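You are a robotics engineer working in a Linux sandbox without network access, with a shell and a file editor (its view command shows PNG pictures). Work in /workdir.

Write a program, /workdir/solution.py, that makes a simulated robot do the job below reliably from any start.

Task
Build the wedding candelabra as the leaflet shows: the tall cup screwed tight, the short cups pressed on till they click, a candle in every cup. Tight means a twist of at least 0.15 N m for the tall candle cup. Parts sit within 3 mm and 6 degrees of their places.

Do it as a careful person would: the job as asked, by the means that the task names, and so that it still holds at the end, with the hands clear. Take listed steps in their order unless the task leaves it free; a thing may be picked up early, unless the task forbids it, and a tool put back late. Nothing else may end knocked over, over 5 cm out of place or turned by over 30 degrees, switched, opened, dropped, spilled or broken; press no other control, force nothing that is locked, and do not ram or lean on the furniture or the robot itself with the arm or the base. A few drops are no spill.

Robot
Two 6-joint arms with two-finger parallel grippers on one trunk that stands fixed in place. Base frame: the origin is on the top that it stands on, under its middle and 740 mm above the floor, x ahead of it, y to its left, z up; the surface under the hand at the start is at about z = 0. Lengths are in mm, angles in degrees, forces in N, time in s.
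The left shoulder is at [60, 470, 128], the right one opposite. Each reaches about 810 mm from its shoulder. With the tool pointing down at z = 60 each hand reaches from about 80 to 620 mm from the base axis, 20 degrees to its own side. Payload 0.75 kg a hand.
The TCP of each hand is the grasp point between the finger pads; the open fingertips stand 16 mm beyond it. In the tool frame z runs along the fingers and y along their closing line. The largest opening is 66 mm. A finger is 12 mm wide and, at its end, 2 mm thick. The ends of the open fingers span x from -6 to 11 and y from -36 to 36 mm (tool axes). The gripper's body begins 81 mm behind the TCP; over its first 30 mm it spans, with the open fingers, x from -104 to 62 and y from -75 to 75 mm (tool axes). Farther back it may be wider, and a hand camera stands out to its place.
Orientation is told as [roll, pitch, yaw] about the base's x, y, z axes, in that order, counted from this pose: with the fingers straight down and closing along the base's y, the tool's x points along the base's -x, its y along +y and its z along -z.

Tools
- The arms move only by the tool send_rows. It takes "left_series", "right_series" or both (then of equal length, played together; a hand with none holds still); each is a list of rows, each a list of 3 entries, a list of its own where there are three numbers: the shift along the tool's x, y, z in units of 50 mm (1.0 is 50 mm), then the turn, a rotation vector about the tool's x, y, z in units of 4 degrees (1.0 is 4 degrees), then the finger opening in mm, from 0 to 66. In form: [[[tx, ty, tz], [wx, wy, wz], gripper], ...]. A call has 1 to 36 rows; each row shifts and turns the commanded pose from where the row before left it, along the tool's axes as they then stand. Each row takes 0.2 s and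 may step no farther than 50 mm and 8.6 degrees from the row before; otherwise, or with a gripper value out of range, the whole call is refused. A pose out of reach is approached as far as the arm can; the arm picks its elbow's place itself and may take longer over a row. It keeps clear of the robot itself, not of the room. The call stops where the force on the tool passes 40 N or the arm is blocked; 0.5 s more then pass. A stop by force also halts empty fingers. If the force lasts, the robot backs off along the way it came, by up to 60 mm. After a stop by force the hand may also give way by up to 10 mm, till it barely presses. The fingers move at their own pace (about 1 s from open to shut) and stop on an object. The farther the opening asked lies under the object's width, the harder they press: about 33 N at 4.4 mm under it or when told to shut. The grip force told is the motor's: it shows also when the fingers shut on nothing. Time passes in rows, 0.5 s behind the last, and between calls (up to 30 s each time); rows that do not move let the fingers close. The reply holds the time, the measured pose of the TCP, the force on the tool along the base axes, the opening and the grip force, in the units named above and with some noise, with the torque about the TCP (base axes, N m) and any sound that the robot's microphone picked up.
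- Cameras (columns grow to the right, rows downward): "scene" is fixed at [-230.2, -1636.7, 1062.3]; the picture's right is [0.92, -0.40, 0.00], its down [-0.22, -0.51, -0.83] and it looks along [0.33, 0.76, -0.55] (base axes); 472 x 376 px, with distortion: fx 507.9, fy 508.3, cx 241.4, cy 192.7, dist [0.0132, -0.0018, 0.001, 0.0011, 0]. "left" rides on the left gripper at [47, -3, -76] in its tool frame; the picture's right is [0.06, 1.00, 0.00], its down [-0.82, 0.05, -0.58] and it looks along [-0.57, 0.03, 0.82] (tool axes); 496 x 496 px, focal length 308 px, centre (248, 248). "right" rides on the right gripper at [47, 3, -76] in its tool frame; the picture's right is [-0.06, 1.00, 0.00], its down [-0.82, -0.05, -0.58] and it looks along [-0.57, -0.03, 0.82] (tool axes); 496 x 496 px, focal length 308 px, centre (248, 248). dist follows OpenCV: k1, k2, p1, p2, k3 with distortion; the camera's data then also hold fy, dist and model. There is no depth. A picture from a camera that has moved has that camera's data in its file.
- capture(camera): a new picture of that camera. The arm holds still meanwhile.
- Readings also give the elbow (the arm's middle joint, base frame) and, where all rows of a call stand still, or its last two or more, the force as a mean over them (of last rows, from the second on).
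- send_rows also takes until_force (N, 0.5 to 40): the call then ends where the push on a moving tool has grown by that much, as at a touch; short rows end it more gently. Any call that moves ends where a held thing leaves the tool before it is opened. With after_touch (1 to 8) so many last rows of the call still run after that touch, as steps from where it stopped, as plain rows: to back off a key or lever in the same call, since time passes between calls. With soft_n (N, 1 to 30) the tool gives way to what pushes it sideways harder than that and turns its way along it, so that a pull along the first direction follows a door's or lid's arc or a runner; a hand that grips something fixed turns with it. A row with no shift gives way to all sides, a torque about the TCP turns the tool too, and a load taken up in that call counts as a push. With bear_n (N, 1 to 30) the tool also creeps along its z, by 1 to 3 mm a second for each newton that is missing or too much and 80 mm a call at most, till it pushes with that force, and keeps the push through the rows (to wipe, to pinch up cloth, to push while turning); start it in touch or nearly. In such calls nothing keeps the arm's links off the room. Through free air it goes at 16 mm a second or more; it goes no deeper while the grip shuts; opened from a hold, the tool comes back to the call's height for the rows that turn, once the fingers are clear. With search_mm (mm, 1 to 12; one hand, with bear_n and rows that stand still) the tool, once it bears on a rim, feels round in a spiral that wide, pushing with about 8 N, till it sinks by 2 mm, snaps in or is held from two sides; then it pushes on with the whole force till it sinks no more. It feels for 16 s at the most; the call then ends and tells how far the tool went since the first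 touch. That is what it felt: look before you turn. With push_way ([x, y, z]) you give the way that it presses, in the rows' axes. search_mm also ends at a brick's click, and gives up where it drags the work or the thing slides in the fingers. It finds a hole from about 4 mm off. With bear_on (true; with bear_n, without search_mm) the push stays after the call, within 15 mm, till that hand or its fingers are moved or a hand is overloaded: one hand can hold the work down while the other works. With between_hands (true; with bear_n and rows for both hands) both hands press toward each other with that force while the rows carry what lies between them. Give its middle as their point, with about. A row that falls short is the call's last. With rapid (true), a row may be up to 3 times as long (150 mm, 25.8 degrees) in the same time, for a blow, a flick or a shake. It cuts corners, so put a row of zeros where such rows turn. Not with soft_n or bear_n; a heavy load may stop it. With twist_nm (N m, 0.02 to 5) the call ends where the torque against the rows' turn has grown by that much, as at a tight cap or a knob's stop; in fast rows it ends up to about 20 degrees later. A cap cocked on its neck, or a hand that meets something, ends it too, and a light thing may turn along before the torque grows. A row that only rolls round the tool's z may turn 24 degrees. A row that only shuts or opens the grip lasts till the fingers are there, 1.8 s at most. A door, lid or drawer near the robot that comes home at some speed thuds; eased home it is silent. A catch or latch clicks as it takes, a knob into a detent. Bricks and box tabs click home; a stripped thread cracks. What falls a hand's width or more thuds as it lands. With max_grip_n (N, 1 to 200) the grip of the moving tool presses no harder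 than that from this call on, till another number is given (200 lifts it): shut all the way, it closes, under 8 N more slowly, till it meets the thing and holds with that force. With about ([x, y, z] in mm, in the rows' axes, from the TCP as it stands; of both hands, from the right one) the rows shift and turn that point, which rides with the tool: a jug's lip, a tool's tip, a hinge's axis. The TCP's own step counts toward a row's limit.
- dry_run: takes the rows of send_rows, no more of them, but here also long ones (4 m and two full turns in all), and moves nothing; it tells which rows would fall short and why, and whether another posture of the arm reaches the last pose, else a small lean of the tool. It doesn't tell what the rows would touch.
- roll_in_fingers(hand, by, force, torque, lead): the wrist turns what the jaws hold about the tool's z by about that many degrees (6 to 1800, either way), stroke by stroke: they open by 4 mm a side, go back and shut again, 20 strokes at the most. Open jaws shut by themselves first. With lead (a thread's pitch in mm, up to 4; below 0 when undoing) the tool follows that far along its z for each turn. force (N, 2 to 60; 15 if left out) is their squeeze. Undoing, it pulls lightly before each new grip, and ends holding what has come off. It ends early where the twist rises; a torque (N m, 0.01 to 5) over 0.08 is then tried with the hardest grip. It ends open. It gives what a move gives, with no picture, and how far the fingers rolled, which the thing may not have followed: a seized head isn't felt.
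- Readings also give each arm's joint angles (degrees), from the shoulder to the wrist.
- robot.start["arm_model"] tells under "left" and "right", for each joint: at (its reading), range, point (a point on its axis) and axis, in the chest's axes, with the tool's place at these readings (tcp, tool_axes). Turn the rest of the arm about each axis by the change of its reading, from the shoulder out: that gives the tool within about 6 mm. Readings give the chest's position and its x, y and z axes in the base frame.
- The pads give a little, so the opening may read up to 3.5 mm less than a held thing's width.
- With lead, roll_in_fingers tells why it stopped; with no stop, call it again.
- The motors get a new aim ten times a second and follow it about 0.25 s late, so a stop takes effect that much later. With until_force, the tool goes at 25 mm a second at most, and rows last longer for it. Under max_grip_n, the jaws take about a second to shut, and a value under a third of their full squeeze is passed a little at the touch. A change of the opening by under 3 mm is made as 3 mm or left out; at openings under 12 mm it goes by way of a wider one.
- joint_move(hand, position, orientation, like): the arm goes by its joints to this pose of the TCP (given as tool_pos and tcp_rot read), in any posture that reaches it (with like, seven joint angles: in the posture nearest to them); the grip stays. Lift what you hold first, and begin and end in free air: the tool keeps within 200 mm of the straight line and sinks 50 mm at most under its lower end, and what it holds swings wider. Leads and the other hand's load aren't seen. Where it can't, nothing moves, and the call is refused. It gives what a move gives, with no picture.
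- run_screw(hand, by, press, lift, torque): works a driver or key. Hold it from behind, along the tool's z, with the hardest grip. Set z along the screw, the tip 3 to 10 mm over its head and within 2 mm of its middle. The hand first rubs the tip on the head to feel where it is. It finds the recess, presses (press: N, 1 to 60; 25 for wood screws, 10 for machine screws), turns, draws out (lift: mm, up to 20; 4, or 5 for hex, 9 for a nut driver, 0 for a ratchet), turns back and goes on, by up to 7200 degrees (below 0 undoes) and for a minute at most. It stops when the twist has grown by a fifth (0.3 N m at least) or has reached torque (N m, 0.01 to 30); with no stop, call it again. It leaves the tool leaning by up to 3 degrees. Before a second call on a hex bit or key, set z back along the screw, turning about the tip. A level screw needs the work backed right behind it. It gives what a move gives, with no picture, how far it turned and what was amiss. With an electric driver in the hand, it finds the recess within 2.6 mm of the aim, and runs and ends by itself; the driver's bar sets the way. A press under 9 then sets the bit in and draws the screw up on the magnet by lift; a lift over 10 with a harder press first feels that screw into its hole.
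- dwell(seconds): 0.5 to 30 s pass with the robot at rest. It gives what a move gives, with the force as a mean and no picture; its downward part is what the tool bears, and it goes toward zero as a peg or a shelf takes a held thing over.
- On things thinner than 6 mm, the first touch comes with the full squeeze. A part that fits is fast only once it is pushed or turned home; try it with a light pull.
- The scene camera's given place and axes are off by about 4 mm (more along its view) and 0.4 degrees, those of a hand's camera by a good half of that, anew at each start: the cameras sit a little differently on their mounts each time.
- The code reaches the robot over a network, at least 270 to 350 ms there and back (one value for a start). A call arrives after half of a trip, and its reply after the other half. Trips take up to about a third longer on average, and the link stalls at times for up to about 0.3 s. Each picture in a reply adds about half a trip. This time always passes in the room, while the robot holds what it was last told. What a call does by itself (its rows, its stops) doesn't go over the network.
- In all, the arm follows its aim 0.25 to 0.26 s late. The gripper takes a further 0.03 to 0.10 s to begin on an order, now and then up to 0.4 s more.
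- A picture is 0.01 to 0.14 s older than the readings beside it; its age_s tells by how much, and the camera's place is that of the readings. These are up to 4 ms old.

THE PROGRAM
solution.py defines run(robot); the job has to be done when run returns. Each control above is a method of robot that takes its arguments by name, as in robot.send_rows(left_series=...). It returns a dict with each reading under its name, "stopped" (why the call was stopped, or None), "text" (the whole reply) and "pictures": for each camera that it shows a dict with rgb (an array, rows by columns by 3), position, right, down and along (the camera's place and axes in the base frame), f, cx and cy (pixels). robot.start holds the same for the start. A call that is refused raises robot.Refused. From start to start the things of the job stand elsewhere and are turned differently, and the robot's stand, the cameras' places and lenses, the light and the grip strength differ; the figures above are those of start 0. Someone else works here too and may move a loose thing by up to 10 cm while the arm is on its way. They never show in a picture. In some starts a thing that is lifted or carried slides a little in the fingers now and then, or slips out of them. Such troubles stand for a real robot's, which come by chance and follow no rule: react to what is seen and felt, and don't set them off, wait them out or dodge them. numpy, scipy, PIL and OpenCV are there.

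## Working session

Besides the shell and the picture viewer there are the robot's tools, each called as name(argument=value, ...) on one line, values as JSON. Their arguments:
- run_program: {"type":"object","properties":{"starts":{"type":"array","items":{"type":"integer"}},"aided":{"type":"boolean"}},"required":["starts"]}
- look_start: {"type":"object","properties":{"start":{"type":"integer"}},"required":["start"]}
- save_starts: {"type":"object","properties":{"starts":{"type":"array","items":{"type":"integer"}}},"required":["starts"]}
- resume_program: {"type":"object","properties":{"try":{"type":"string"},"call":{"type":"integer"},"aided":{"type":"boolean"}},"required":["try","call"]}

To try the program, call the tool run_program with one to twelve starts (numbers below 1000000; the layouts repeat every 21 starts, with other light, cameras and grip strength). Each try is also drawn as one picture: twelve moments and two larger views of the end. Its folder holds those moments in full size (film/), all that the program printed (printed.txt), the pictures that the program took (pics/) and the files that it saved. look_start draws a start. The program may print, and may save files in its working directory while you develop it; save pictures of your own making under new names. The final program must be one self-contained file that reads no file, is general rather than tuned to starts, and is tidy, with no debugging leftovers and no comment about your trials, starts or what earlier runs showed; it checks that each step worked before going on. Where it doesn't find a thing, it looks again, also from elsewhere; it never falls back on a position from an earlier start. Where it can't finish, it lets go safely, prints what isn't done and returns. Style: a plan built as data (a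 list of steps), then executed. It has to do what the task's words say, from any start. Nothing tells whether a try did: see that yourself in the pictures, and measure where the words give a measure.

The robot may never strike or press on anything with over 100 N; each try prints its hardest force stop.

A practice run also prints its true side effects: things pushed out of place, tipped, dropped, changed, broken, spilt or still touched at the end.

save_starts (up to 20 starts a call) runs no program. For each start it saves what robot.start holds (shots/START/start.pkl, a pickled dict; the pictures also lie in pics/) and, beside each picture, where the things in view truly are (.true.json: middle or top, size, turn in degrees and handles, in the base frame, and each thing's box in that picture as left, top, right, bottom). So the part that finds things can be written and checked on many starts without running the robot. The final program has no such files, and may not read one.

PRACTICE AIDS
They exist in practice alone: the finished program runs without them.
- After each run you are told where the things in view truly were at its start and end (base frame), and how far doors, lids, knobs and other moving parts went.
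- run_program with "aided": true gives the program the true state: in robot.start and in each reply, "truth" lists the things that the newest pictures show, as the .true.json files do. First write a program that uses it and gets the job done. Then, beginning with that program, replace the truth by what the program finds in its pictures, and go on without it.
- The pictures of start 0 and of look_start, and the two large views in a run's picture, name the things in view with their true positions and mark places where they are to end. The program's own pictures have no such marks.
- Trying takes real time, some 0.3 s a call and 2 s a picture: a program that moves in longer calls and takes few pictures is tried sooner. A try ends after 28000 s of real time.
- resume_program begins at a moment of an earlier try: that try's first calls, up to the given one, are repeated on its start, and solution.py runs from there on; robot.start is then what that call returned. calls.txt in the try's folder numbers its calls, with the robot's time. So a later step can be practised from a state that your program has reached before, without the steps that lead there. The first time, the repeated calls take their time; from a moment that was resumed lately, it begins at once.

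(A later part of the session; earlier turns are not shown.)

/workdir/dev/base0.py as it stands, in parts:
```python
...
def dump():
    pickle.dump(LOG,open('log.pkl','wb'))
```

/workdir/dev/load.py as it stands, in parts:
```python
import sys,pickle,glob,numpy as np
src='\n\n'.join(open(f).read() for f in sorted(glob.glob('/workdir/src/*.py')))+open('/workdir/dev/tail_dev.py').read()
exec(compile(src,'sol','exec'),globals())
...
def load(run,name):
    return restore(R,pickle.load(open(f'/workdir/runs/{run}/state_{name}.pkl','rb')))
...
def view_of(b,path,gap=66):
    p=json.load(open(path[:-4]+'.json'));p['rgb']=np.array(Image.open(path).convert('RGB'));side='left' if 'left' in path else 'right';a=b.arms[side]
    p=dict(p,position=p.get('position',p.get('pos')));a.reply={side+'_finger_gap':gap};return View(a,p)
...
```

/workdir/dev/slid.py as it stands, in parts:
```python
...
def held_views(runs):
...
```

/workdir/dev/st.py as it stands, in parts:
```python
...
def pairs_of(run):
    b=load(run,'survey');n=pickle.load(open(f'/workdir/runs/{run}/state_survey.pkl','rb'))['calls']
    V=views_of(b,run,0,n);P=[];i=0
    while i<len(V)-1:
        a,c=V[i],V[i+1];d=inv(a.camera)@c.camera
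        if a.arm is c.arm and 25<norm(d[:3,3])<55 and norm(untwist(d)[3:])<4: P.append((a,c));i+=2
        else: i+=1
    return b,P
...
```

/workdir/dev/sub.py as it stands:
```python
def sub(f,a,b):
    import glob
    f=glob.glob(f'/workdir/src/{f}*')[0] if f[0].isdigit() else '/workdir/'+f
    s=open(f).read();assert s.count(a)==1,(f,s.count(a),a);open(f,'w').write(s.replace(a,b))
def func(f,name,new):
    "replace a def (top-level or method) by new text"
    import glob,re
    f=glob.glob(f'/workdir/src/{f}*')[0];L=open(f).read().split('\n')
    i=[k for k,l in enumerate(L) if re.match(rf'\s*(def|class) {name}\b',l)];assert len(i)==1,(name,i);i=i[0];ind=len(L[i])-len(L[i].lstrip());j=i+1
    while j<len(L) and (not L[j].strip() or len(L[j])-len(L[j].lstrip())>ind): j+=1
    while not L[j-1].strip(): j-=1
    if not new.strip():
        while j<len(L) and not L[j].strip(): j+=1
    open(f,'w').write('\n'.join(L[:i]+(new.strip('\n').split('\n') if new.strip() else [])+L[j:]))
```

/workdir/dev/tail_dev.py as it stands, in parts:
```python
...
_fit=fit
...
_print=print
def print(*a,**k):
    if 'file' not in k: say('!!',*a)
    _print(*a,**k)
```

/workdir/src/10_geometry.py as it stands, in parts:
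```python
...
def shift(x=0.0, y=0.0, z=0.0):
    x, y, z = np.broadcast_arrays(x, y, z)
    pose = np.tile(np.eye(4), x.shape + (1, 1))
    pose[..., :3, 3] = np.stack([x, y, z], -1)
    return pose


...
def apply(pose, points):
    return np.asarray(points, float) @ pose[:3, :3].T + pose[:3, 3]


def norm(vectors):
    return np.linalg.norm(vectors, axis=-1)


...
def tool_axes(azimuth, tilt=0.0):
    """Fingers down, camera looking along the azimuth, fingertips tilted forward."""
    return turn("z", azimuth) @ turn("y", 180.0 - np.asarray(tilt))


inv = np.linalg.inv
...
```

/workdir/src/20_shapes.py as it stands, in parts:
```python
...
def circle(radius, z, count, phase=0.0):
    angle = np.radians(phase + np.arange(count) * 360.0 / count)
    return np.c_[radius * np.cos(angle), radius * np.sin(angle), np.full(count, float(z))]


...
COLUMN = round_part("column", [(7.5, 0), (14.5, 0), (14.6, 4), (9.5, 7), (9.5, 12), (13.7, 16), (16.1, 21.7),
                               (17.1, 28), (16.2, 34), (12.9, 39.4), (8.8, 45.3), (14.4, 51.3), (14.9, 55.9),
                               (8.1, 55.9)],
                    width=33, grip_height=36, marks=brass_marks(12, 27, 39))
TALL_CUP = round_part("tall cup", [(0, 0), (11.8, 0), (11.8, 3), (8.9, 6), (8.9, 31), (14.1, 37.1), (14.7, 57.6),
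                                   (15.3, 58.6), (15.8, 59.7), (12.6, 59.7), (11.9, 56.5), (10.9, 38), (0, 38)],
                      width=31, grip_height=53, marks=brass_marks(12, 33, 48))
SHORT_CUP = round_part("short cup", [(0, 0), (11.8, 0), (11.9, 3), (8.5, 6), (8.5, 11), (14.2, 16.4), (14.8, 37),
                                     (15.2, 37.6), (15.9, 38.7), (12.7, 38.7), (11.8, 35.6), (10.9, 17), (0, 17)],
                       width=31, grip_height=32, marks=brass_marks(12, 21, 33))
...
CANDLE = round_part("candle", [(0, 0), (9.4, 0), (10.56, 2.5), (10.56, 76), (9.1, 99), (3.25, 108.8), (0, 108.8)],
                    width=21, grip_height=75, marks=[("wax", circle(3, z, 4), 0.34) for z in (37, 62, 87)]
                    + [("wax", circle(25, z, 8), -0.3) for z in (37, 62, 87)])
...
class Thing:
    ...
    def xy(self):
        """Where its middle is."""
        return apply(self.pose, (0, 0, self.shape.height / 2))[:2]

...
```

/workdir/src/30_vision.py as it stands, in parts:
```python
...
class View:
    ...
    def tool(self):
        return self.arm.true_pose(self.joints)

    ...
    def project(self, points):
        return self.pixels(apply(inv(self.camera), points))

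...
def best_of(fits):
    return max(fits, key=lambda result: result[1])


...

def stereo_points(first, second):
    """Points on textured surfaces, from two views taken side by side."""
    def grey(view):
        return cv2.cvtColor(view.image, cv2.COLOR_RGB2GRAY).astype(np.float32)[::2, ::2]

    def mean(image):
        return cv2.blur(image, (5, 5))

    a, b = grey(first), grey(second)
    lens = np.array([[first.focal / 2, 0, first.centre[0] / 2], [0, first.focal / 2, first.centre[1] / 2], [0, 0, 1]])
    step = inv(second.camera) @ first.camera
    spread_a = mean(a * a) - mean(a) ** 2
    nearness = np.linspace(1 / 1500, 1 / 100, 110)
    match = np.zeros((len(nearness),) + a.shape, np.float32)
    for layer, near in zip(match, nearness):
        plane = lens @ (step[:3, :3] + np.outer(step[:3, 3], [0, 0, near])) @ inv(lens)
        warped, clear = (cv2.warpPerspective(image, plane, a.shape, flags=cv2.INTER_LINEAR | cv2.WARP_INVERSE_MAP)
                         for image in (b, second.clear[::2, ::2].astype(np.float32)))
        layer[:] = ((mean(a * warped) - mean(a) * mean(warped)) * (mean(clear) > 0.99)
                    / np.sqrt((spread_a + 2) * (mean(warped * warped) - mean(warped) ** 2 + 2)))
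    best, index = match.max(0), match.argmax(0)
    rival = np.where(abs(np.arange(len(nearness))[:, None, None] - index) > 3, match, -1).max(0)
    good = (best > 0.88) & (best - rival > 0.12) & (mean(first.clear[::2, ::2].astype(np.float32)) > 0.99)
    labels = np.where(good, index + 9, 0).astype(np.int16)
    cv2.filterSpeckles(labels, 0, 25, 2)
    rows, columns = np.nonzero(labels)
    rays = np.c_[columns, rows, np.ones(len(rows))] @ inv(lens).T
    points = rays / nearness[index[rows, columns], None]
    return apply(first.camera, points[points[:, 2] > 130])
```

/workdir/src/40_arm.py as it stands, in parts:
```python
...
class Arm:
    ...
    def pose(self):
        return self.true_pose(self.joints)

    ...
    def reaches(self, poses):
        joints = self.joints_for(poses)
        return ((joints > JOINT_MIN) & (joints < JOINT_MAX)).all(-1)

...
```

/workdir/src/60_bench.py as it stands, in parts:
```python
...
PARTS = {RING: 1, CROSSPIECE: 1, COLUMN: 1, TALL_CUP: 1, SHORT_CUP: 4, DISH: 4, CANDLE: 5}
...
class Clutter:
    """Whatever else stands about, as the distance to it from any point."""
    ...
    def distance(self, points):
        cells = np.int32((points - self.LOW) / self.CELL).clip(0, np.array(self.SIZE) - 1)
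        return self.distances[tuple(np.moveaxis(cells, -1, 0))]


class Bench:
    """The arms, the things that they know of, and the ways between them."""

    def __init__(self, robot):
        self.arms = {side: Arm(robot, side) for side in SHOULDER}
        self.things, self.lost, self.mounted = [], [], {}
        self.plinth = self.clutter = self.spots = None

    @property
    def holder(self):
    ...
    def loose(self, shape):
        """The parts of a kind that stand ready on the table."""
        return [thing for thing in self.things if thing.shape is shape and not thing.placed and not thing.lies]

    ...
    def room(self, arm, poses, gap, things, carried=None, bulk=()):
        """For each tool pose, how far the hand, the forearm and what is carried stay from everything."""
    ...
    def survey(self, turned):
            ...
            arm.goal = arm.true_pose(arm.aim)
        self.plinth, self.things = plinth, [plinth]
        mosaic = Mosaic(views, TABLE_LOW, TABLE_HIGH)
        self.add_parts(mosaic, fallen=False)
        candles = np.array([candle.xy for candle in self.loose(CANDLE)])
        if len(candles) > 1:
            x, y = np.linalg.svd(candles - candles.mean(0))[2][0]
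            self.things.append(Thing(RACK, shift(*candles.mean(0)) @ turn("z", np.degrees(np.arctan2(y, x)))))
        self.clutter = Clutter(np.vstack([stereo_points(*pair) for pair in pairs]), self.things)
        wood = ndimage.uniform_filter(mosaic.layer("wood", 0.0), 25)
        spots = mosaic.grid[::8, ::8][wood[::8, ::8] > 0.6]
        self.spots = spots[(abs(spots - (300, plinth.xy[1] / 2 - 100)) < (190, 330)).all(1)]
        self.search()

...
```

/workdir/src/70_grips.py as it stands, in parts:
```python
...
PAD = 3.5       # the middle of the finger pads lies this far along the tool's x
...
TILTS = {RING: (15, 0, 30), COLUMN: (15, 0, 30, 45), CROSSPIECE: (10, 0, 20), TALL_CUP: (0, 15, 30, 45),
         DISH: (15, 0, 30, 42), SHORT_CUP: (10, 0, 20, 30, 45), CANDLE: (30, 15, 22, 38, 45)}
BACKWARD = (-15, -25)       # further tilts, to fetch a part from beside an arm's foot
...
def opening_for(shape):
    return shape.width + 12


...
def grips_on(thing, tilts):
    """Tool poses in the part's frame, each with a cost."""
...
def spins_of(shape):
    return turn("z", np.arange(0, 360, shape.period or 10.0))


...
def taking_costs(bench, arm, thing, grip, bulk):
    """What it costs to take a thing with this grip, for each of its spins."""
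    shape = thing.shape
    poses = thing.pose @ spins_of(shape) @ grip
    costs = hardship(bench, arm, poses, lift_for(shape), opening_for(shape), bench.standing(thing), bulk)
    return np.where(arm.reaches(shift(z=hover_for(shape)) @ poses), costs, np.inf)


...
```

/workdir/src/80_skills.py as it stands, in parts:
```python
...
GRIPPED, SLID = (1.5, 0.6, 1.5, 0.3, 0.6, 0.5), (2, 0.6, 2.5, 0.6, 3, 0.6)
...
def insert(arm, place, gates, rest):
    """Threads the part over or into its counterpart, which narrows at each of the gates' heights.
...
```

```bash
cd /workdir && cat > /tmp/ed.py <<'E'
import sys; sys.path.insert(0,'/workdir/dev')
from sub import *
func('30','stereo_points','''def stereo_points(first, second):
    """Points on textured surfaces, from two views taken side by side: the sure ones, and the likely ones."""
    def halved(image):
        return cv2.resize(np.float32(image), None, fx=0.5, fy=0.5, interpolation=cv2.INTER_AREA)

    def mean(image):
        return cv2.blur(image, (7, 7))

    def covariance(a, b):
        return (mean(a * b) - mean(a) * mean(b)).mean(2)

    def points_where(good):
        labels = np.where(good, index + 9, 0).astype(np.int16)
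        cv2.filterSpeckles(labels, 0, 25, 2)
        rows, columns = np.nonzero(labels)
        rays = np.c_[columns, rows, np.ones(len(rows))] @ inv(lens).T
        points = rays / nearness[index[rows, columns], None]
        return apply(first.camera, points[points[:, 2] > 130])

    a, b, b_clear = halved(first.image), halved(second.image), halved(second.clear)
    lens = np.array([[first.focal / 2, 0, first.centre[0] / 2], [0, first.focal / 2, first.centre[1] / 2], [0, 0, 1]])
    step = inv(second.camera) @ first.camera
    spread_a = covariance(a, a) + 2
    nearness = np.linspace(1 / 1500, 1 / 100, 110)
    match = np.zeros((len(nearness),) + b_clear.shape, np.float32)
    for layer, near in zip(match, nearness):
        plane = lens @ (step[:3, :3] + np.outer(step[:3, 3], [0, 0, near])) @ inv(lens)
        warped, clear = (cv2.warpPerspective(image, plane, layer.shape, flags=cv2.INTER_LINEAR | cv2.WARP_INVERSE_MAP)
                         for image in (b, b_clear))
        layer[:] = covariance(a, warped) * (mean(clear) > 0.99) / np.sqrt(spread_a * (covariance(warped, warped) + 2))
    best, index = match.max(0), match.argmax(0)
    rival = np.where(abs(np.arange(len(nearness))[:, None, None] - index) > 3, match, -1).max(0)
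    distinct = (best - rival > 0.11) & (mean(halved(first.clear)) > 0.99)
    return points_where(distinct & (best > 0.94)), points_where(distinct & (best > 0.75))
''')
sub('60','''        self.clutter = Clutter(np.vstack([stereo_points(*pair) for pair in pairs]), self.things)
''','''        self.clutter = clutter_in(pairs, self.things)
''')
sub('60','''class Bench:
''','''def clutter_in(pairs, things):
    """Sure points show where something stands; the likely ones over it add how high it reaches."""
    sure, likely = map(np.vstack, zip(*(stereo_points(*pair) for pair in pairs)))
    return Clutter(likely[Clutter(sure, things).distance(likely * (1, 1, 0)) < 10], things)


class Bench:
''')
E
python3 /tmp/ed.py && sed -n '/^def stereo_points/,$p' src/30_vision.py | tail -8 && cat > dev/st5.py <<'E'
import sys
sys.path.insert(0,'/workdir/dev'); from st import *
from load import _print
from multiprocessing import Pool
cv2.setNumThreads(1)
runs=[d.split('/')[-2] for d in sorted(glob.glob('/workdir/runs/03[457]_start*/state_survey.pkl')+glob.glob('/workdir/runs/040_start*/state_survey.pkl'))]
def one(r):
    b,P=pairs_of(r);t0=time.process_time();old=b.clutter;new=clutter_in(P[:15],b.things);cpu=time.process_time()-t0;out=[];worst=0
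    pickle.dump(new.points,open(f'/tmp/s5_{r}.pkl','wb'))
    for t in b.things:
        if t.shape not in PARTS: continue
        res=[]
        for D in(old,new):
            b.clutter=D;best=(np.inf,)
            for a in b.arms.values():
                for g,c in grips_on(t,TILTS[t.shape]+BACKWARD):
                    k=taking_costs(b,a,t,g,())+c;i=k.argmin()
                    if k[i]<best[0]: best=(k[i],a,t.pose@spins_of(t.shape)[i]@g)
            rooms=[]
            for E in(old,new):
                b.clutter=E;rooms.append(b.room(best[1],best[2][None],opening_for(t.shape),[])[0] if len(best)>1 else np.nan)
            res.append((best[0],*rooms))
        if res[1][0]-res[0][0]>1.5 or res[0][2]<min(res[0][1]-1,-2): out.append(f'{r[9:]} L{int(r.split("start")[1])%21} {t.shape.name} {t.xy.round()} old cost %.1f room %.0f/%.0f | new cost %.1f room %.0f/%.0f'%(*res[0],*res[1]))
    return out,cpu
with Pool(2) as p:
    R=p.map(one,runs)
for o,_ in R:
    for l in o: _print(l)
_print('cpu',max(c for _,c in R))
E
time python3 dev/st5.py
```

```text
        plane = lens @ (step[:3, :3] + np.outer(step[:3, 3], [0, 0, near])) @ inv(lens)
        warped, clear = (cv2.warpPerspective(image, plane, layer.shape, flags=cv2.INTER_LINEAR | cv2.WARP_INVERSE_MAP)
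                         for image in (b, b_clear))
        layer[:] = covariance(a, warped) * (mean(clear) > 0.99) / np.sqrt(spread_a * (covariance(warped, warped) + 2))
    best, index = match.max(0), match.argmax(0)
    rival = np.where(abs(np.arange(len(nearness))[:, None, None] - index) > 3, match, -1).max(0)
    distinct = (best - rival > 0.11) & (mean(halved(first.clear)) > 0.99)
    return points_where(distinct & (best > 0.94)), points_where(distinct & (best > 0.75))
35 L14 candle [449.0 181.0] old cost 0.2 room 15/-10 | new cost 0.6 room 30/22
40 L19 tall cup [ 165.0 -732.0] old cost 0.0 room 53/-2 | new cost inf room nan/nan
40 L19 candle [447.0  12.0] old cost 0.1 room 20/-6 | new cost 1.3 room 22/12
49 L7 candle [437.0  11.0] old cost 0.0 room 20/-10 | new cost 0.5 room 39/13
51 L9 candle [417.0  33.0] old cost 0.1 room 23/4 | new cost 1.9 room 25/9
61 L19 candle [447.0  12.0] old cost 0.1 room 22/-4 | new cost 2.0 room 27/13
64 L1 drip dish [585.0 131.0] old cost 1.8 room 10/5 | new cost 3.3 room 19/17
66 L3 candle [364.0 153.0] old cost 0.0 room 16/-6 | new cost 0.5 room 26/17
72 L9 candle [418.0  33.0] old cost 0.2 room 16/-4 | new cost 0.9 room 26/16
95 L11 drip dish [319.0 215.0] old cost 1.6 room 12/-12 | new cost 2.6 room 17/16
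cpu 9.665542759999994
real	3m56.416s
user	6m57.868s
sys	0m18.482s
```

```bash
cd /workdir && ls runs/039_start95/pics/*.png | sed 's/.*\///;s/.png//' | sort -n | awk -F_ '$1>940' | tr '\n' ' ' | sed 's/_right/r/g;s/_left/l/g'
```

```text
961r 962r 965r 988r 991r 993r 995r 1358r 1360r 1362r 1364r 1430r 1431r 1434r 1460r 1475r 1501r 1503r 1505r 1507r 1537r 1538r 1541r 1557r 1560r 1562r 1564r 1623r 1624r 1627r 1648r 1652r 1654r 1656r 1916r 1918r 1920r 1922r 2065r 2069l 2085l 2087l 2089l 2091l 2112l 2115l 2129l 2149r 2170r 2172r 2174r 2176r 2195r 2200l 2214l 2234r 2262r 2264r 2266r 2268r 2521r 2523r 2525r 2527r 2558r 2562l 2577l 2579l 2581l 2583l 2624l 
```

```bash
cd /workdir && cat > dev/st6.py <<'E'
import sys
sys.path.insert(0,'/workdir/dev'); from st import *
from load import _print
r=sys.argv[1];c=np.array(eval(sys.argv[2]));b,P=pairs_of(r);ims=[]
p=pickle.load(open(f'/tmp/s5_{r}.pkl','rb'));p=p[norm(p[:,:2]-c,)<110];_print(len(p),p.min(0),p.max(0))
for i,pair in enumerate(P[:15]):
    S=stereo_points(*pair);k=[s[(norm(s[:,:2]-c)<110)&(s[:,2]>20)] for s in S]
    if len(k[1])>10:
        _print(i,[len(x) for x in k]);im=pair[0].image[...,::-1].copy()
        for x,col in zip(k[::-1],((0,255,0),(0,0,255))):
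            for u in pair[0].project(x): cv2.circle(im,(int(u[0]),int(u[1])),1,col,-1)
        ims.append(im)
cv2.imwrite('/workdir/view/strip.png',np.hstack(ims[:3]))
E
python3 dev/st6.py 034_start40 "(165,-732)"
```

```text
55 [ 132.5 -732.5   27.5] [ 187.5 -682.5   52.5]
0 [0, 105]
1 [107, 256]
12 [89, 130]
```

View /workdir/view/strip.png

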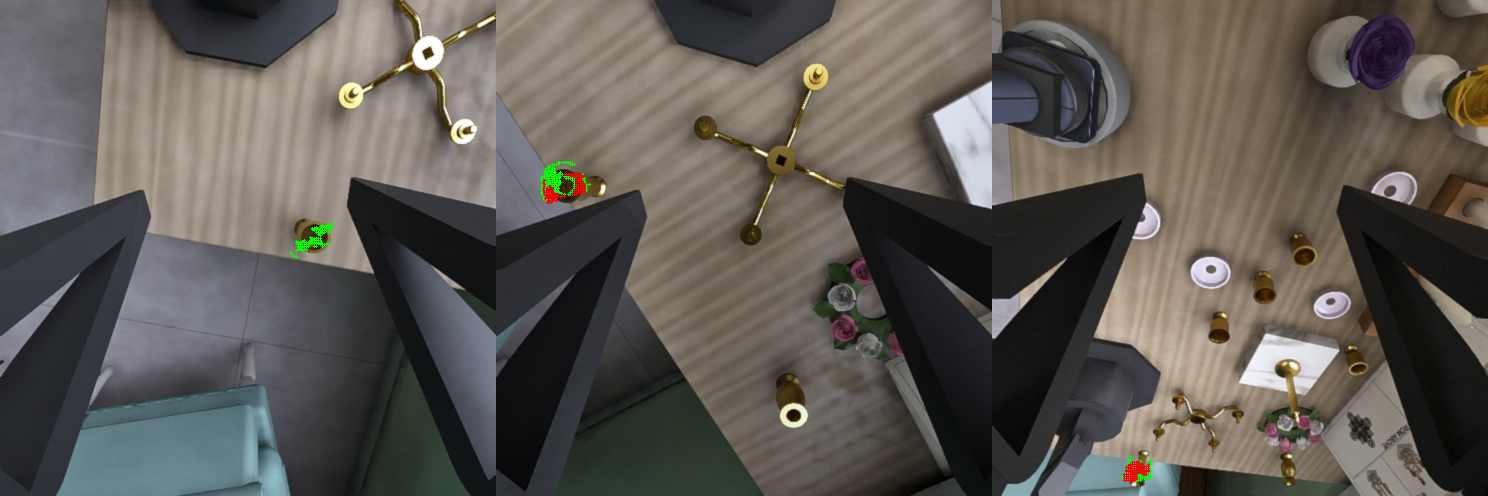

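```bash
cd /workdir && cat > dev/st7.py <<'E'
import sys
sys.path.insert(0,'/workdir/dev'); from st import *
from load import _print
from multiprocessing import Pool
cv2.setNumThreads(1)
runs=[d.split('/')[-2] for d in sorted(glob.glob('/workdir/runs/03[457]_start*/state_survey.pkl')+glob.glob('/workdir/runs/040_start*/state_survey.pkl'))]
def one(r):
    b,P=pairs_of(r);f=f'/tmp/s7_{r}.pkl'
    if not os.path.exists(f):
        S=[[],[]]
        for p in P[:15]:
            for s,q in zip(S,stereo_points(*p)):
                q=q[q[:,2]>15];s.append(np.float32(np.c_[q,apply(inv(p[0].camera),q)[:,2]]))
        pickle.dump([np.vstack(s) for s in S],open(f,'wb'))
    sure,likely=map(np.float64,pickle.load(open(f,'rb')));p=likely[likely[:,3]<500]
    p=p[(p[:,2]>105)&(p[:,2]<135)&(p[:,0]>190)&(p[:,0]<540)&(p[:,1]>max(c.xy[1] for c in b.loose(CANDLE))+45)]
    ys=np.arange(0,400,2.);y0=ys[np.argmax([((abs(p[:,1]-y)<20).sum()+.8*(abs(p[:,1]-y-100)<20).sum())*((p[:,1]<y-35).mean()<.1) for y in ys])]
    p=p[abs(p[:,1]-y0)<30];xs=np.arange(150,270,2.);x0=xs[np.argmax([sum((abs(p[:,0]-x-92*k)<20).sum()**.5 for k in range(4)) for x in xs])]
    V={'old':b.clutter}
    for far in(1500,650,550,480):
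        s,l=sure[sure[:,3]<far,:3],likely[likely[:,3]<far,:3];V[far]=Clutter(l[Clutter(s,b.things).distance(l*(1,1,0))<10],b.things)
    X,Y=np.meshgrid(np.arange(210)*5-247.5,np.arange(320)*5-897.5,indexing='ij')
    o=V[1500].points;leaf=o[(o[:,0]>x0+290)&(o[:,0]<x0+460)&(o[:,1]<y0-130)&(o[:,1]>y0-750)&(o[:,2]>50)&(o[:,2]<230)]
    work=(Y<y0-45)&(X<x0+270)&(X>0)&(Y>-800);out={}
    for k,c in V.items():
        H=(c.distances<0).sum(2)*5
        out[k]=(c.distance(np.array([(x0+92*i,y0-12,120.) for i in range(4)])),(H[work]>0).sum(),H[work].max(),(c.distance(leaf)>12).mean())
    return r,x0,y0,out
with Pool(2) as p: R=p.map(one,runs)
for k in R[0][3]:
    d=np.concatenate([r[3][k][0] for r in R]);_print(k,'tops miss p90/max',np.percentile(d,[90,100]),'>10:',(d>10).sum(),'leaflet missed mean/max %.3f %.3f'%(np.mean([r[3][k][3] for r in R]),max(r[3][k][3] for r in R)),'false',[(r[0][9:],int(r[3][k][1]),int(r[3][k][2])) for r in R if r[3][k][1]>3])
E
time python3 dev/st7.py
```

```text
old tops miss p90/max [30.9 66.2] >10: 65 leaflet missed mean/max 0.011 0.062 false []
1500 tops miss p90/max [4.6 8.7] >10: 0 leaflet missed mean/max 0.000 0.000 false [('40', 65, 55)]
650 tops miss p90/max [4.6 8.7] >10: 0 leaflet missed mean/max 0.000 0.000 false []
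550 tops miss p90/max [4.6 8.7] >10: 0 leaflet missed mean/max 0.001 0.006 false []
480 tops miss p90/max [4.6 8.7] >10: 0 leaflet missed mean/max 0.009 0.040 false []
real	4m36.880s
user	7m59.797s
sys	0m29.029s
```

```bash
cd /workdir && python3 - <<'E'
import sys; sys.path.insert(0,'/workdir/dev')
from sub import *
sub('30','''        return apply(first.camera, points[points[:, 2] > 130])''','''        return apply(first.camera, points[(points[:, 2] > 130) & (points[:, 2] < 600)])''')
sub('30','''Points on textured surfaces, from two''','''Points on textured surfaces nearby, from two''')
import cv2,numpy as np
d='/workdir/runs/039_start95/pics/'
names=('995','1358','1364','1656','1916','1922','2268','2521','2527')
ims=[cv2.putText(cv2.imread(d+n+'_right.png')[:400,48:448].copy(),n,(5,25),0,.8,(0,255,0),2) for n in names]
cv2.imwrite('/workdir/view/strip.png',np.vstack([np.hstack(ims[i:i+3]) for i in (0,3,6)]))
E
```

```text
(no output)
```

View /workdir/view/strip.png

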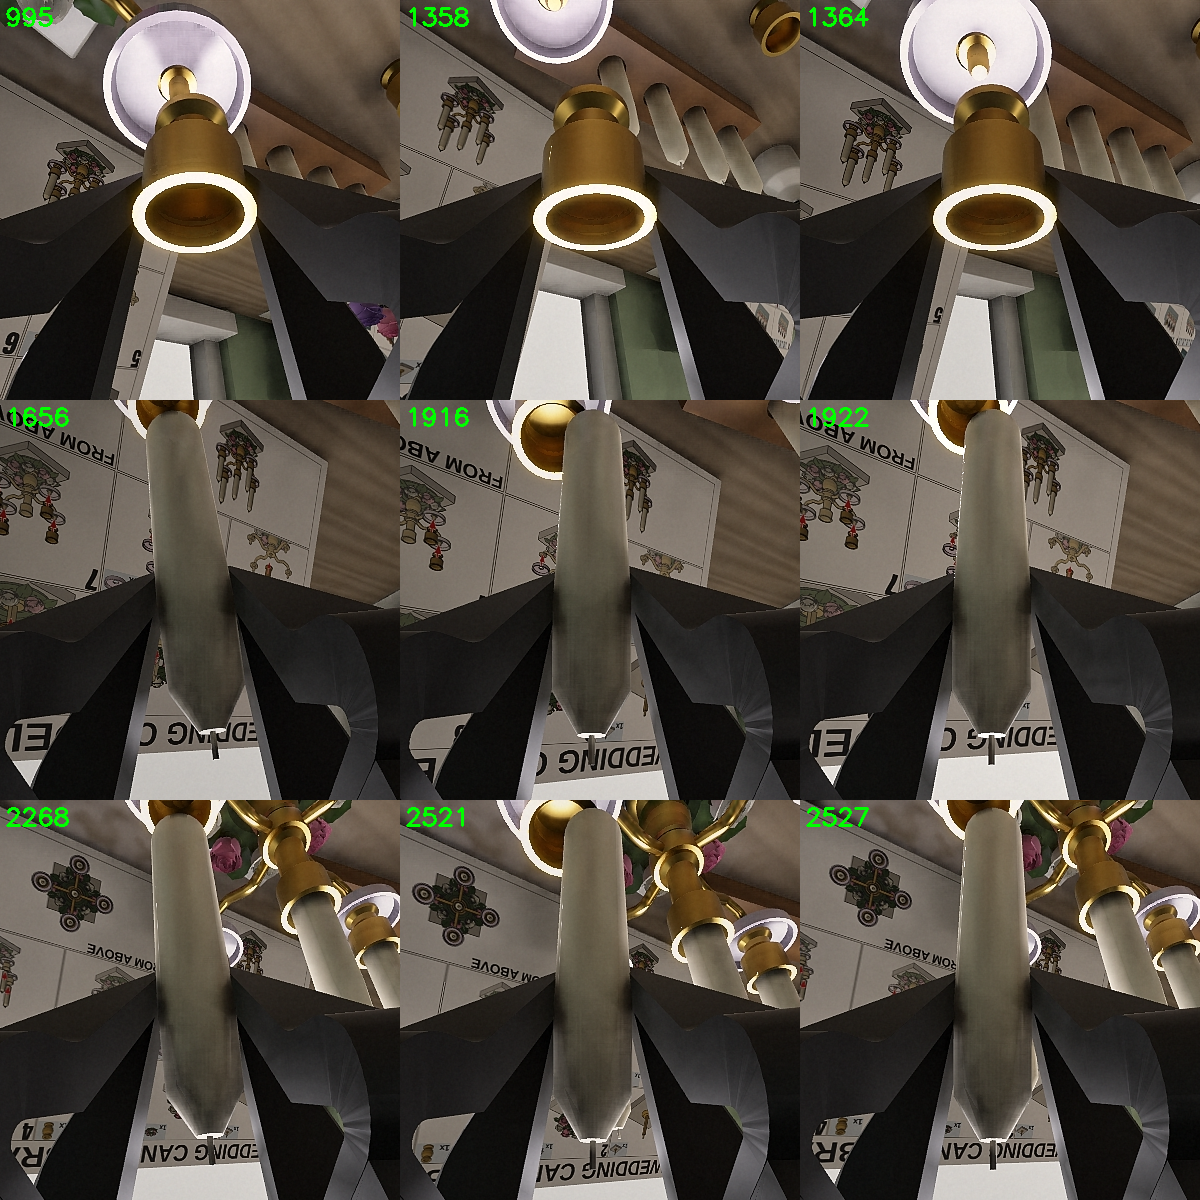

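```bash
cd /workdir && python3 - <<'E'
import cv2,numpy as np,json
d='/workdir/runs/039_start95/pics/'
names=('965_right','988_right','991_right','993_right','995_right','1627_right','1648_right','1652_right','1654_right','1656_right','2234_right','2262_right','2264_right','2266_right','2268_right')
ims=[cv2.putText(cv2.resize(cv2.imread(d+n+'.png')[:400,98:398],(270,360)),n[:-6],(5,25),0,.8,(0,255,0),2) for n in names]
cv2.imwrite('/workdir/view/strip.png',np.vstack([np.hstack(ims[i:i+5]) for i in (0,5,10)]))
for n in names:
    j=json.load(open(d+n+'.json'));print(n,np.round(j['position']),'right',np.round(j['right'],3),'along',np.round(j['along'],2))
E
sed -n '/^def easiest_turn/,/^$/p' src/70_grips.py
```

```text
965_right [261. -43. 136.] right [-0.917  0.399  0.02 ] along [ 0.32  0.76 -0.56]
988_right [263. -43. 124.] right [-0.918  0.395  0.025] along [ 0.31  0.75 -0.58]
991_right [ 406. -166.  232.] right [-0.662  0.743  0.098] along [ 0.57  0.59 -0.57]
993_right [336. -68. 236.] right [-0.669  0.737  0.096] along [ 0.57  0.59 -0.57]
995_right [ 368. -100.  237.] right [-0.668  0.738  0.095] along [ 0.57  0.59 -0.57]
1627_right [ 104. -204.  192.] right [-0.975  0.219  0.036] along [ 0.19  0.89 -0.41]
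1648_right [ 105. -204.  170.] right [-0.974  0.223  0.04 ] along [ 0.19  0.89 -0.42]
1652_right [ 375. -168.  293.] right [-0.495  0.861  0.117] along [ 0.75  0.49 -0.43]
1654_right [ 421. -246.  295.] right [-0.494  0.861  0.117] along [ 0.75  0.49 -0.44]
1656_right [ 430. -186.  298.] right [-0.502  0.857  0.118] along [ 0.76  0.5  -0.42]
2234_right [ 185. -104.  191.] right [-0.922  0.385  0.037] along [ 0.34  0.84 -0.42]
2262_right [ 187. -102.  168.] right [-0.919  0.394  0.036] along [ 0.34  0.84 -0.43]
2264_right [ 285. -250.  297.] right [-0.508  0.856  0.098] along [ 0.75  0.5  -0.43]
2266_right [ 331. -325.  296.] right [-0.509  0.856  0.096] along [ 0.75  0.49 -0.44]
2268_right [ 341. -265.  299.] right [-0.508  0.856  0.094] along [ 0.75  0.49 -0.44]
def easiest_turn(bench, arm, place, entry):
    """The place, turned about its axis to suit the way the arm holds the part; None if no turn will do."""
    shape = arm.held.shape
    places = place @ spins_of(shape)
    costs = hardship(bench, arm, places @ inv(arm.held.pose), entry + 15, release_for(shape), bench.beside(place))
    return places[costs.argmin()] if costs.min() < np.inf else None
```

View /workdir/view/strip.png

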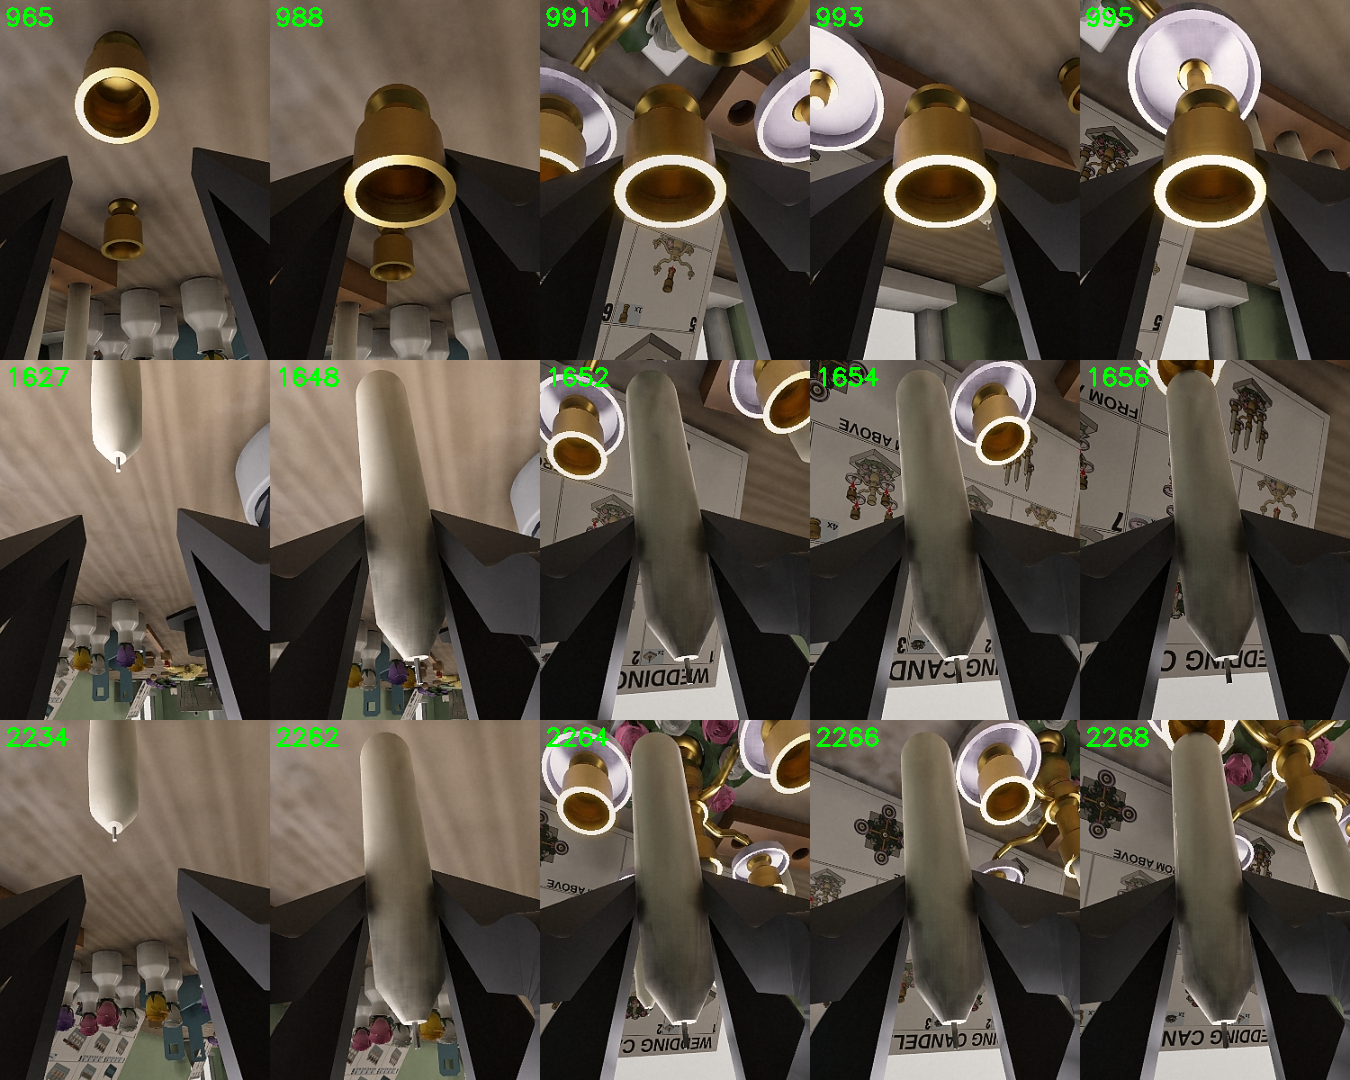

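```bash
cd /workdir && sed -n '/^def fit(/,/^def /p' src/30_vision.py | head -70; cat dev/slid2.py | head -40
```

```text
def fit(shape, pose, views, spread, others=(), pivot=np.eye(4)):
    """Moves a part's pose till its edges match the views.

    It moves by about the spread: along the axes of the pivot, a pose in the part's frame, and about them.
    Returns the pose, and from 0 to 1 how well the edges are borne out.
    """
    def motion(values):
        return pivot @ twist(values) @ inv(pivot)

    spread = np.maximum(np.array(spread, float), 1e-3)
    start, random, quality = pose, np.random.default_rng(0), 0.0
    for narrowing in (1.0, 0.3, 0.0):
        found = []
        for view in views:
            scale = view.focal / norm(view.camera[:3, 3] - pose[:3, 3])
            span = np.ceil(3 + narrowing * scale * 2 * (spread[:3].max() + spread[3:].max()))
            found.append(edges_of(view, shape, pose, min(span, 40), others))
        found = [edges for edges in found if edges]
        if not found:
            return pose, 0.0
        slopes = [np.transpose([edges.moved(motion(step)) / 0.01 for step in 0.01 * np.eye(6)]) for edges in found]
        gone, best = untwist(inv(start @ pivot) @ pose @ pivot), np.zeros(6)
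        for share in (1.0, 0.4, 0.15) if narrowing else ():
            trials = np.vstack([best, best + random.normal(size=(500, 6)) * spread * narrowing * share])
            merit = -0.006 * (((trials + gone) / spread) ** 2).sum(1) * sum(len(s) for s in slopes)
            for edges, slope in zip(found, slopes):
                blur = 1.4 + 0.12 * edges.span * share
                field = ndimage.gaussian_filter1d(ndimage.maximum_filter1d(edges.strength, 3), blur) * blur
                index = np.int32((trials @ slope.T + edges.span) * 2 + 0.5).clip(0, field.shape[1] - 1)
                merit += field[np.arange(len(slope)), index].sum(1)
            best = trials[merit.argmax()]
        slope = np.vstack(slopes)
        for window in (2.0, 1.5, 1.0, 0.8):
            offset, merit = np.hstack([edges.nearest(s @ best, window) for edges, s in zip(found, slopes)])
            weight = merit / (1 + (offset - slope @ best) ** 2)
            best = np.linalg.solve(slope.T @ (slope * weight[:, None]) + np.diag(spread ** -2.0),
                                   slope.T @ (weight * offset) - gone / spread ** 2)
        pose, quality = pose @ motion(best), float(np.mean(merit > 0.25))
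    return pose, quality


def fit_loose(thing, views, others=()):
import sys;sys.path.insert(0,'/workdir/dev')
from slid import *
from load import _print,_fit
import load as L
import collections
def build():
    out=[];rng=np.random.default_rng(0);cnt=collections.Counter()
    for run,num,sh,w,pose,pivot,err in held_views(sorted(glob.glob('/workdir/runs/02[23]_start*'))):
        if err is None or abs(err[2])>2.5: continue
        keep={'drip dish':.15,'candle':.3,'short cup':.25}.get(sh.name,.5)
        if rng.random()>keep: continue
        v=w();p,q=_fit(sh,pose,[v],GRIPPED,(),pivot);v.arm.robot=None;out.append((run,num,sh.name,dict(v.__dict__,arm=(v.arm.side,v.arm.errors)),p,q))
    pickle.dump(out,open('/tmp/held.pkl','wb'))
def cases():
    for run,num,name,d,p,q in pickle.load(open('/tmp/held.pkl','rb')):
        a=Arm.__new__(Arm);a.side,a.errors=d['arm'];v=View.__new__(View);v.__dict__.update(d,arm=a);yield run,num,NAMES[name],v,p,q
def slide(v,p,rng):
    "the prior pose from which a slide would lead to p"
    drop,rot=rng.uniform(3,15),rng.uniform(-10,10)*(rng.random()<.6);T=v.tool@shift(3.5,0,8)
    return shift(z=drop)@T@turn('y',rot)@inv(T)@p,drop,rot
if __name__=='__main__': build()
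```

```bash
cd /workdir && cat dev/slid.py | head -30; sed -n '/^class View/,/^class /p' src/30_vision.py | head -40
```

```text
import sys;sys.path.insert(0,'/workdir/dev')
from load import *
from load import _print,_fit
import re
np.set_printoptions(precision=2,sign=' ')
KEY={'candle':'ner candle','short cup':'candle cup','tall cup':'candle cup','column':'bra column','drip dish':'drip dish','crosspiece':'crosspiece','rose ring':'rose ring'}
HALF={'candle':55,'short cup':19.5,'tall cup':30,'column':28,'drip dish':6.7,'crosspiece':18,'rose ring':19}
def held_views(runs):
    for d in runs:
        run=d.split('/')[-1]
        try: b=load(run,'survey');raw,V=pickle.load(open(d+'/raw.pkl','rb'))
        except Exception: continue
        L=open(d+'/log.txt').read()
        for v in V:
            if tuple(v[6])==GRIPPED:
                side,j,gap,num=v[5][0];m=re.search(rf'#{num} look (.*)',L);sh=NAMES[v[1]];c=apply(v[2],(0,0,HALF[v[1]]))
                T=[np.array(t[1]) for t in eval('['+m.group(1).replace(') (','),(')+']') if t[0]==KEY[v[1]][-10:] and norm(np.array(t[1])-c)<25]
                yield run,num,sh,(lambda run=run,b=b,num=num,gap=gap:view_of(b,pic_of(run,num),gap)),v[2],v[7],(T[0]-c if T else None)
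if __name__=='__main__':
    import collections;S=collections.defaultdict(list)
    for run,num,sh,w,pose,pivot,err in held_views(sorted(glob.glob('/workdir/runs/019_start*')+glob.glob('/workdir/runs/02[23]_start*'))):
        if err is not None:
            S[sh.name].append(err)
            if abs(err[2])>3.8: _print(run,num,sh.name,err)
    for k,v in S.items(): _print(k,len(v),np.median(v,0),np.std(v,0))
class View:
    """One picture of a hand camera, with the joint readings that go with it."""

    def __init__(self, arm, picture):
        self.arm, self.gap, self.focal = arm, arm.gap, picture["f"]
        self.centre = np.array([picture["cx"], picture["cy"]]) - 0.5
        self.joints = inverse(arm.side, arm.camera_bias @ camera_pose(picture) @ inv(mount_of(arm.side)))
        self.image = cv2.GaussianBlur(picture["rgb"], (0, 0), 0.6)
        self.clear = np.zeros(self.image.shape[:2], np.uint8)
        self.clear[3:-3, 3:-3] = 1
        for sign in (-1, 1):
            outer, near, far, inner = self.pixels(apply(inv(arm.mount), finger_outline(self.gap, sign)))
            side = self.centre[0] + sign * 400
            corners = [near + (outer - near) * 9, near, far, far + (inner - far) * 9, (side, 900)]
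            cv2.fillPoly(self.clear, [np.int32(corners)], 0)
            cv2.fillPoly(self.clear, [np.int32([far + (0, 18), (side, 225), (side, 900)])], 0)
        self.clear = cv2.erode(self.clear, np.ones((7, 7)))

    @property
    def tool(self):
        return self.arm.true_pose(self.joints)

    @property
    def camera(self):
        return self.tool @ self.arm.mount

    def pixels(self, points):
        """Projects points that are given in the camera's frame."""
        return points[..., :2] / np.maximum(points[..., 2:], 1.0) * self.focal + self.centre

    def project(self, points):
        return self.pixels(apply(inv(self.camera), points))

    def sample(self, pixels, image=None):
        image = self.image if image is None else image
        return cv2.remap(image, np.float32(pixels.clip(-9, 999)), None, cv2.INTER_LINEAR).astype(np.float32)

    def shows(self, pixels):
        column, row = np.moveaxis(np.int32(pixels.clip(0, len(self.clear) - 1)), -1, 0)
        return self.clear[row, column] > 0
```

```bash
cd /workdir && cat > dev/skew.py <<'E'
import sys;sys.path.insert(0,'/workdir/dev')
from slid import *
from load import _print,_fit
from multiprocessing import Pool
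import collections
cv2.setNumThreads(1)
WIDE=(1.5,1.0,1.5,3,.6,1.5)
def skew(v,p): return np.degrees(np.arcsin((inv(v.tool)@p)[1,2]))
def one(d):
    out=[];last=-9
    for run,num,sh,w,pose,pivot,err in held_views([d]):
        if sh not in(CANDLE,SHORT_CUP,TALL_CUP,COLUMN) or num-last<12: last=num;continue
        last=num;v=w();p,q=_fit(sh,pose,[v],GRIPPED,(),pivot);p2,q2=_fit(sh,pose,[v],WIDE,(),pivot)
        out.append((run,num,sh.name,skew(v,pose),skew(v,p),skew(v,p2),q,q2,(inv(v.tool)@p2)[:3,3]-(inv(v.tool)@p)[:3,3]))
    return out
if __name__=='__main__':
    b=load('040_start95','survey')
    for n,sh,tilt,gap in(('1648',CANDLE,30,21),('1656',CANDLE,30,21),('1916',CANDLE,30,21),('1922',CANDLE,30,21),('2262',CANDLE,30,21),('2521',CANDLE,30,21),('988',SHORT_CUP,20,29),('995',SHORT_CUP,20,29),('1358',SHORT_CUP,20,29)):
        v=view_of(b,f'/workdir/runs/039_start95/pics/{n}_right.png',gap);g=shift(z=sh.grip_height)@tool_axes(0,tilt)@shift(-PAD)
        pose,_=best_of(_fit(sh,shift(z=z)@v.tool@inv(g),[v],SLID,(),g) for z in(-6,0,6));pose=v.tool@shift(y=-apply(inv(v.tool)@pose,g[:3,3])[1])@inv(v.tool)@pose
        pv=inv(pose)@v.tool;p,q=_fit(sh,pose,[v],GRIPPED,(),pv);p2,q2=_fit(sh,pose,[v],WIDE,(),pv)
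        _print(n,'skew %.1f %.1f %.1f q %.2f %.2f'%(skew(v,pose),skew(v,p),skew(v,p2),q,q2),(inv(v.tool)@p2)[:3,3]-(inv(v.tool)@p)[:3,3])
    with Pool(2) as P: R=sum(P.map(one,sorted(glob.glob('/workdir/runs/03[57]_start*')+glob.glob('/workdir/runs/040_start*'))),[])
    pickle.dump(R,open('/tmp/skew.pkl','wb'))
    for name in sorted({r[2] for r in R}):
        k=[r for r in R if r[2]==name];A=np.array([r[3:8] for r in k]);D=np.array([r[8] for r in k])
        _print(name,len(k),'|skew| prior/narrow/wide p50',np.percentile(abs(A[:,:3]),50,0),'p95',np.percentile(abs(A[:,:3]),95,0),'dq p50/95/max',np.percentile(A[:,4]-A[:,3],[50,95,100]),'foot dy p50/95/max',np.percentile(abs(D[:,1]),[50,95,100]))
    for r in R:
        if abs(r[8][1])>1.5 or r[7]-r[6]>.1: _print(r[0],r[1],r[2],'skew %.1f %.1f %.1f q %.2f %.2f'%r[3:8],r[8])
E
time python3 dev/skew.py | cut -c1-220
```

```text
1648 skew -0.1 -0.1 5.0 q 0.32 0.81 [-2.87 -5.50  1.79]
1656 skew 1.3 1.4 4.2 q 0.57 0.68 [-1.34 -2.13  0.76]
1916 skew -1.3 -1.3 -1.3 q 0.96 0.96 [-0.00  0.00  0.01]
1922 skew -1.2 -1.3 -1.3 q 0.91 0.91 [ 0.00  0.01  0.00]
2262 skew 2.4 3.4 3.9 q 0.74 0.90 [-0.03 -0.13 -0.48]
2521 skew -1.2 -1.2 -1.2 q 0.99 0.99 [-0.00  0.00  0.00]
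988 skew 0.9 1.0 1.1 q 0.94 0.94 [-0.00 -0.02 -0.00]
995 skew 0.8 0.9 1.0 q 0.95 0.95 [ 0.00 -0.02 -0.00]
1358 skew 0.5 0.6 0.6 q 0.98 0.96 [-0.01 -0.02  0.01]
real	0m8.094s
user	0m12.639s
sys	0m1.377s
```

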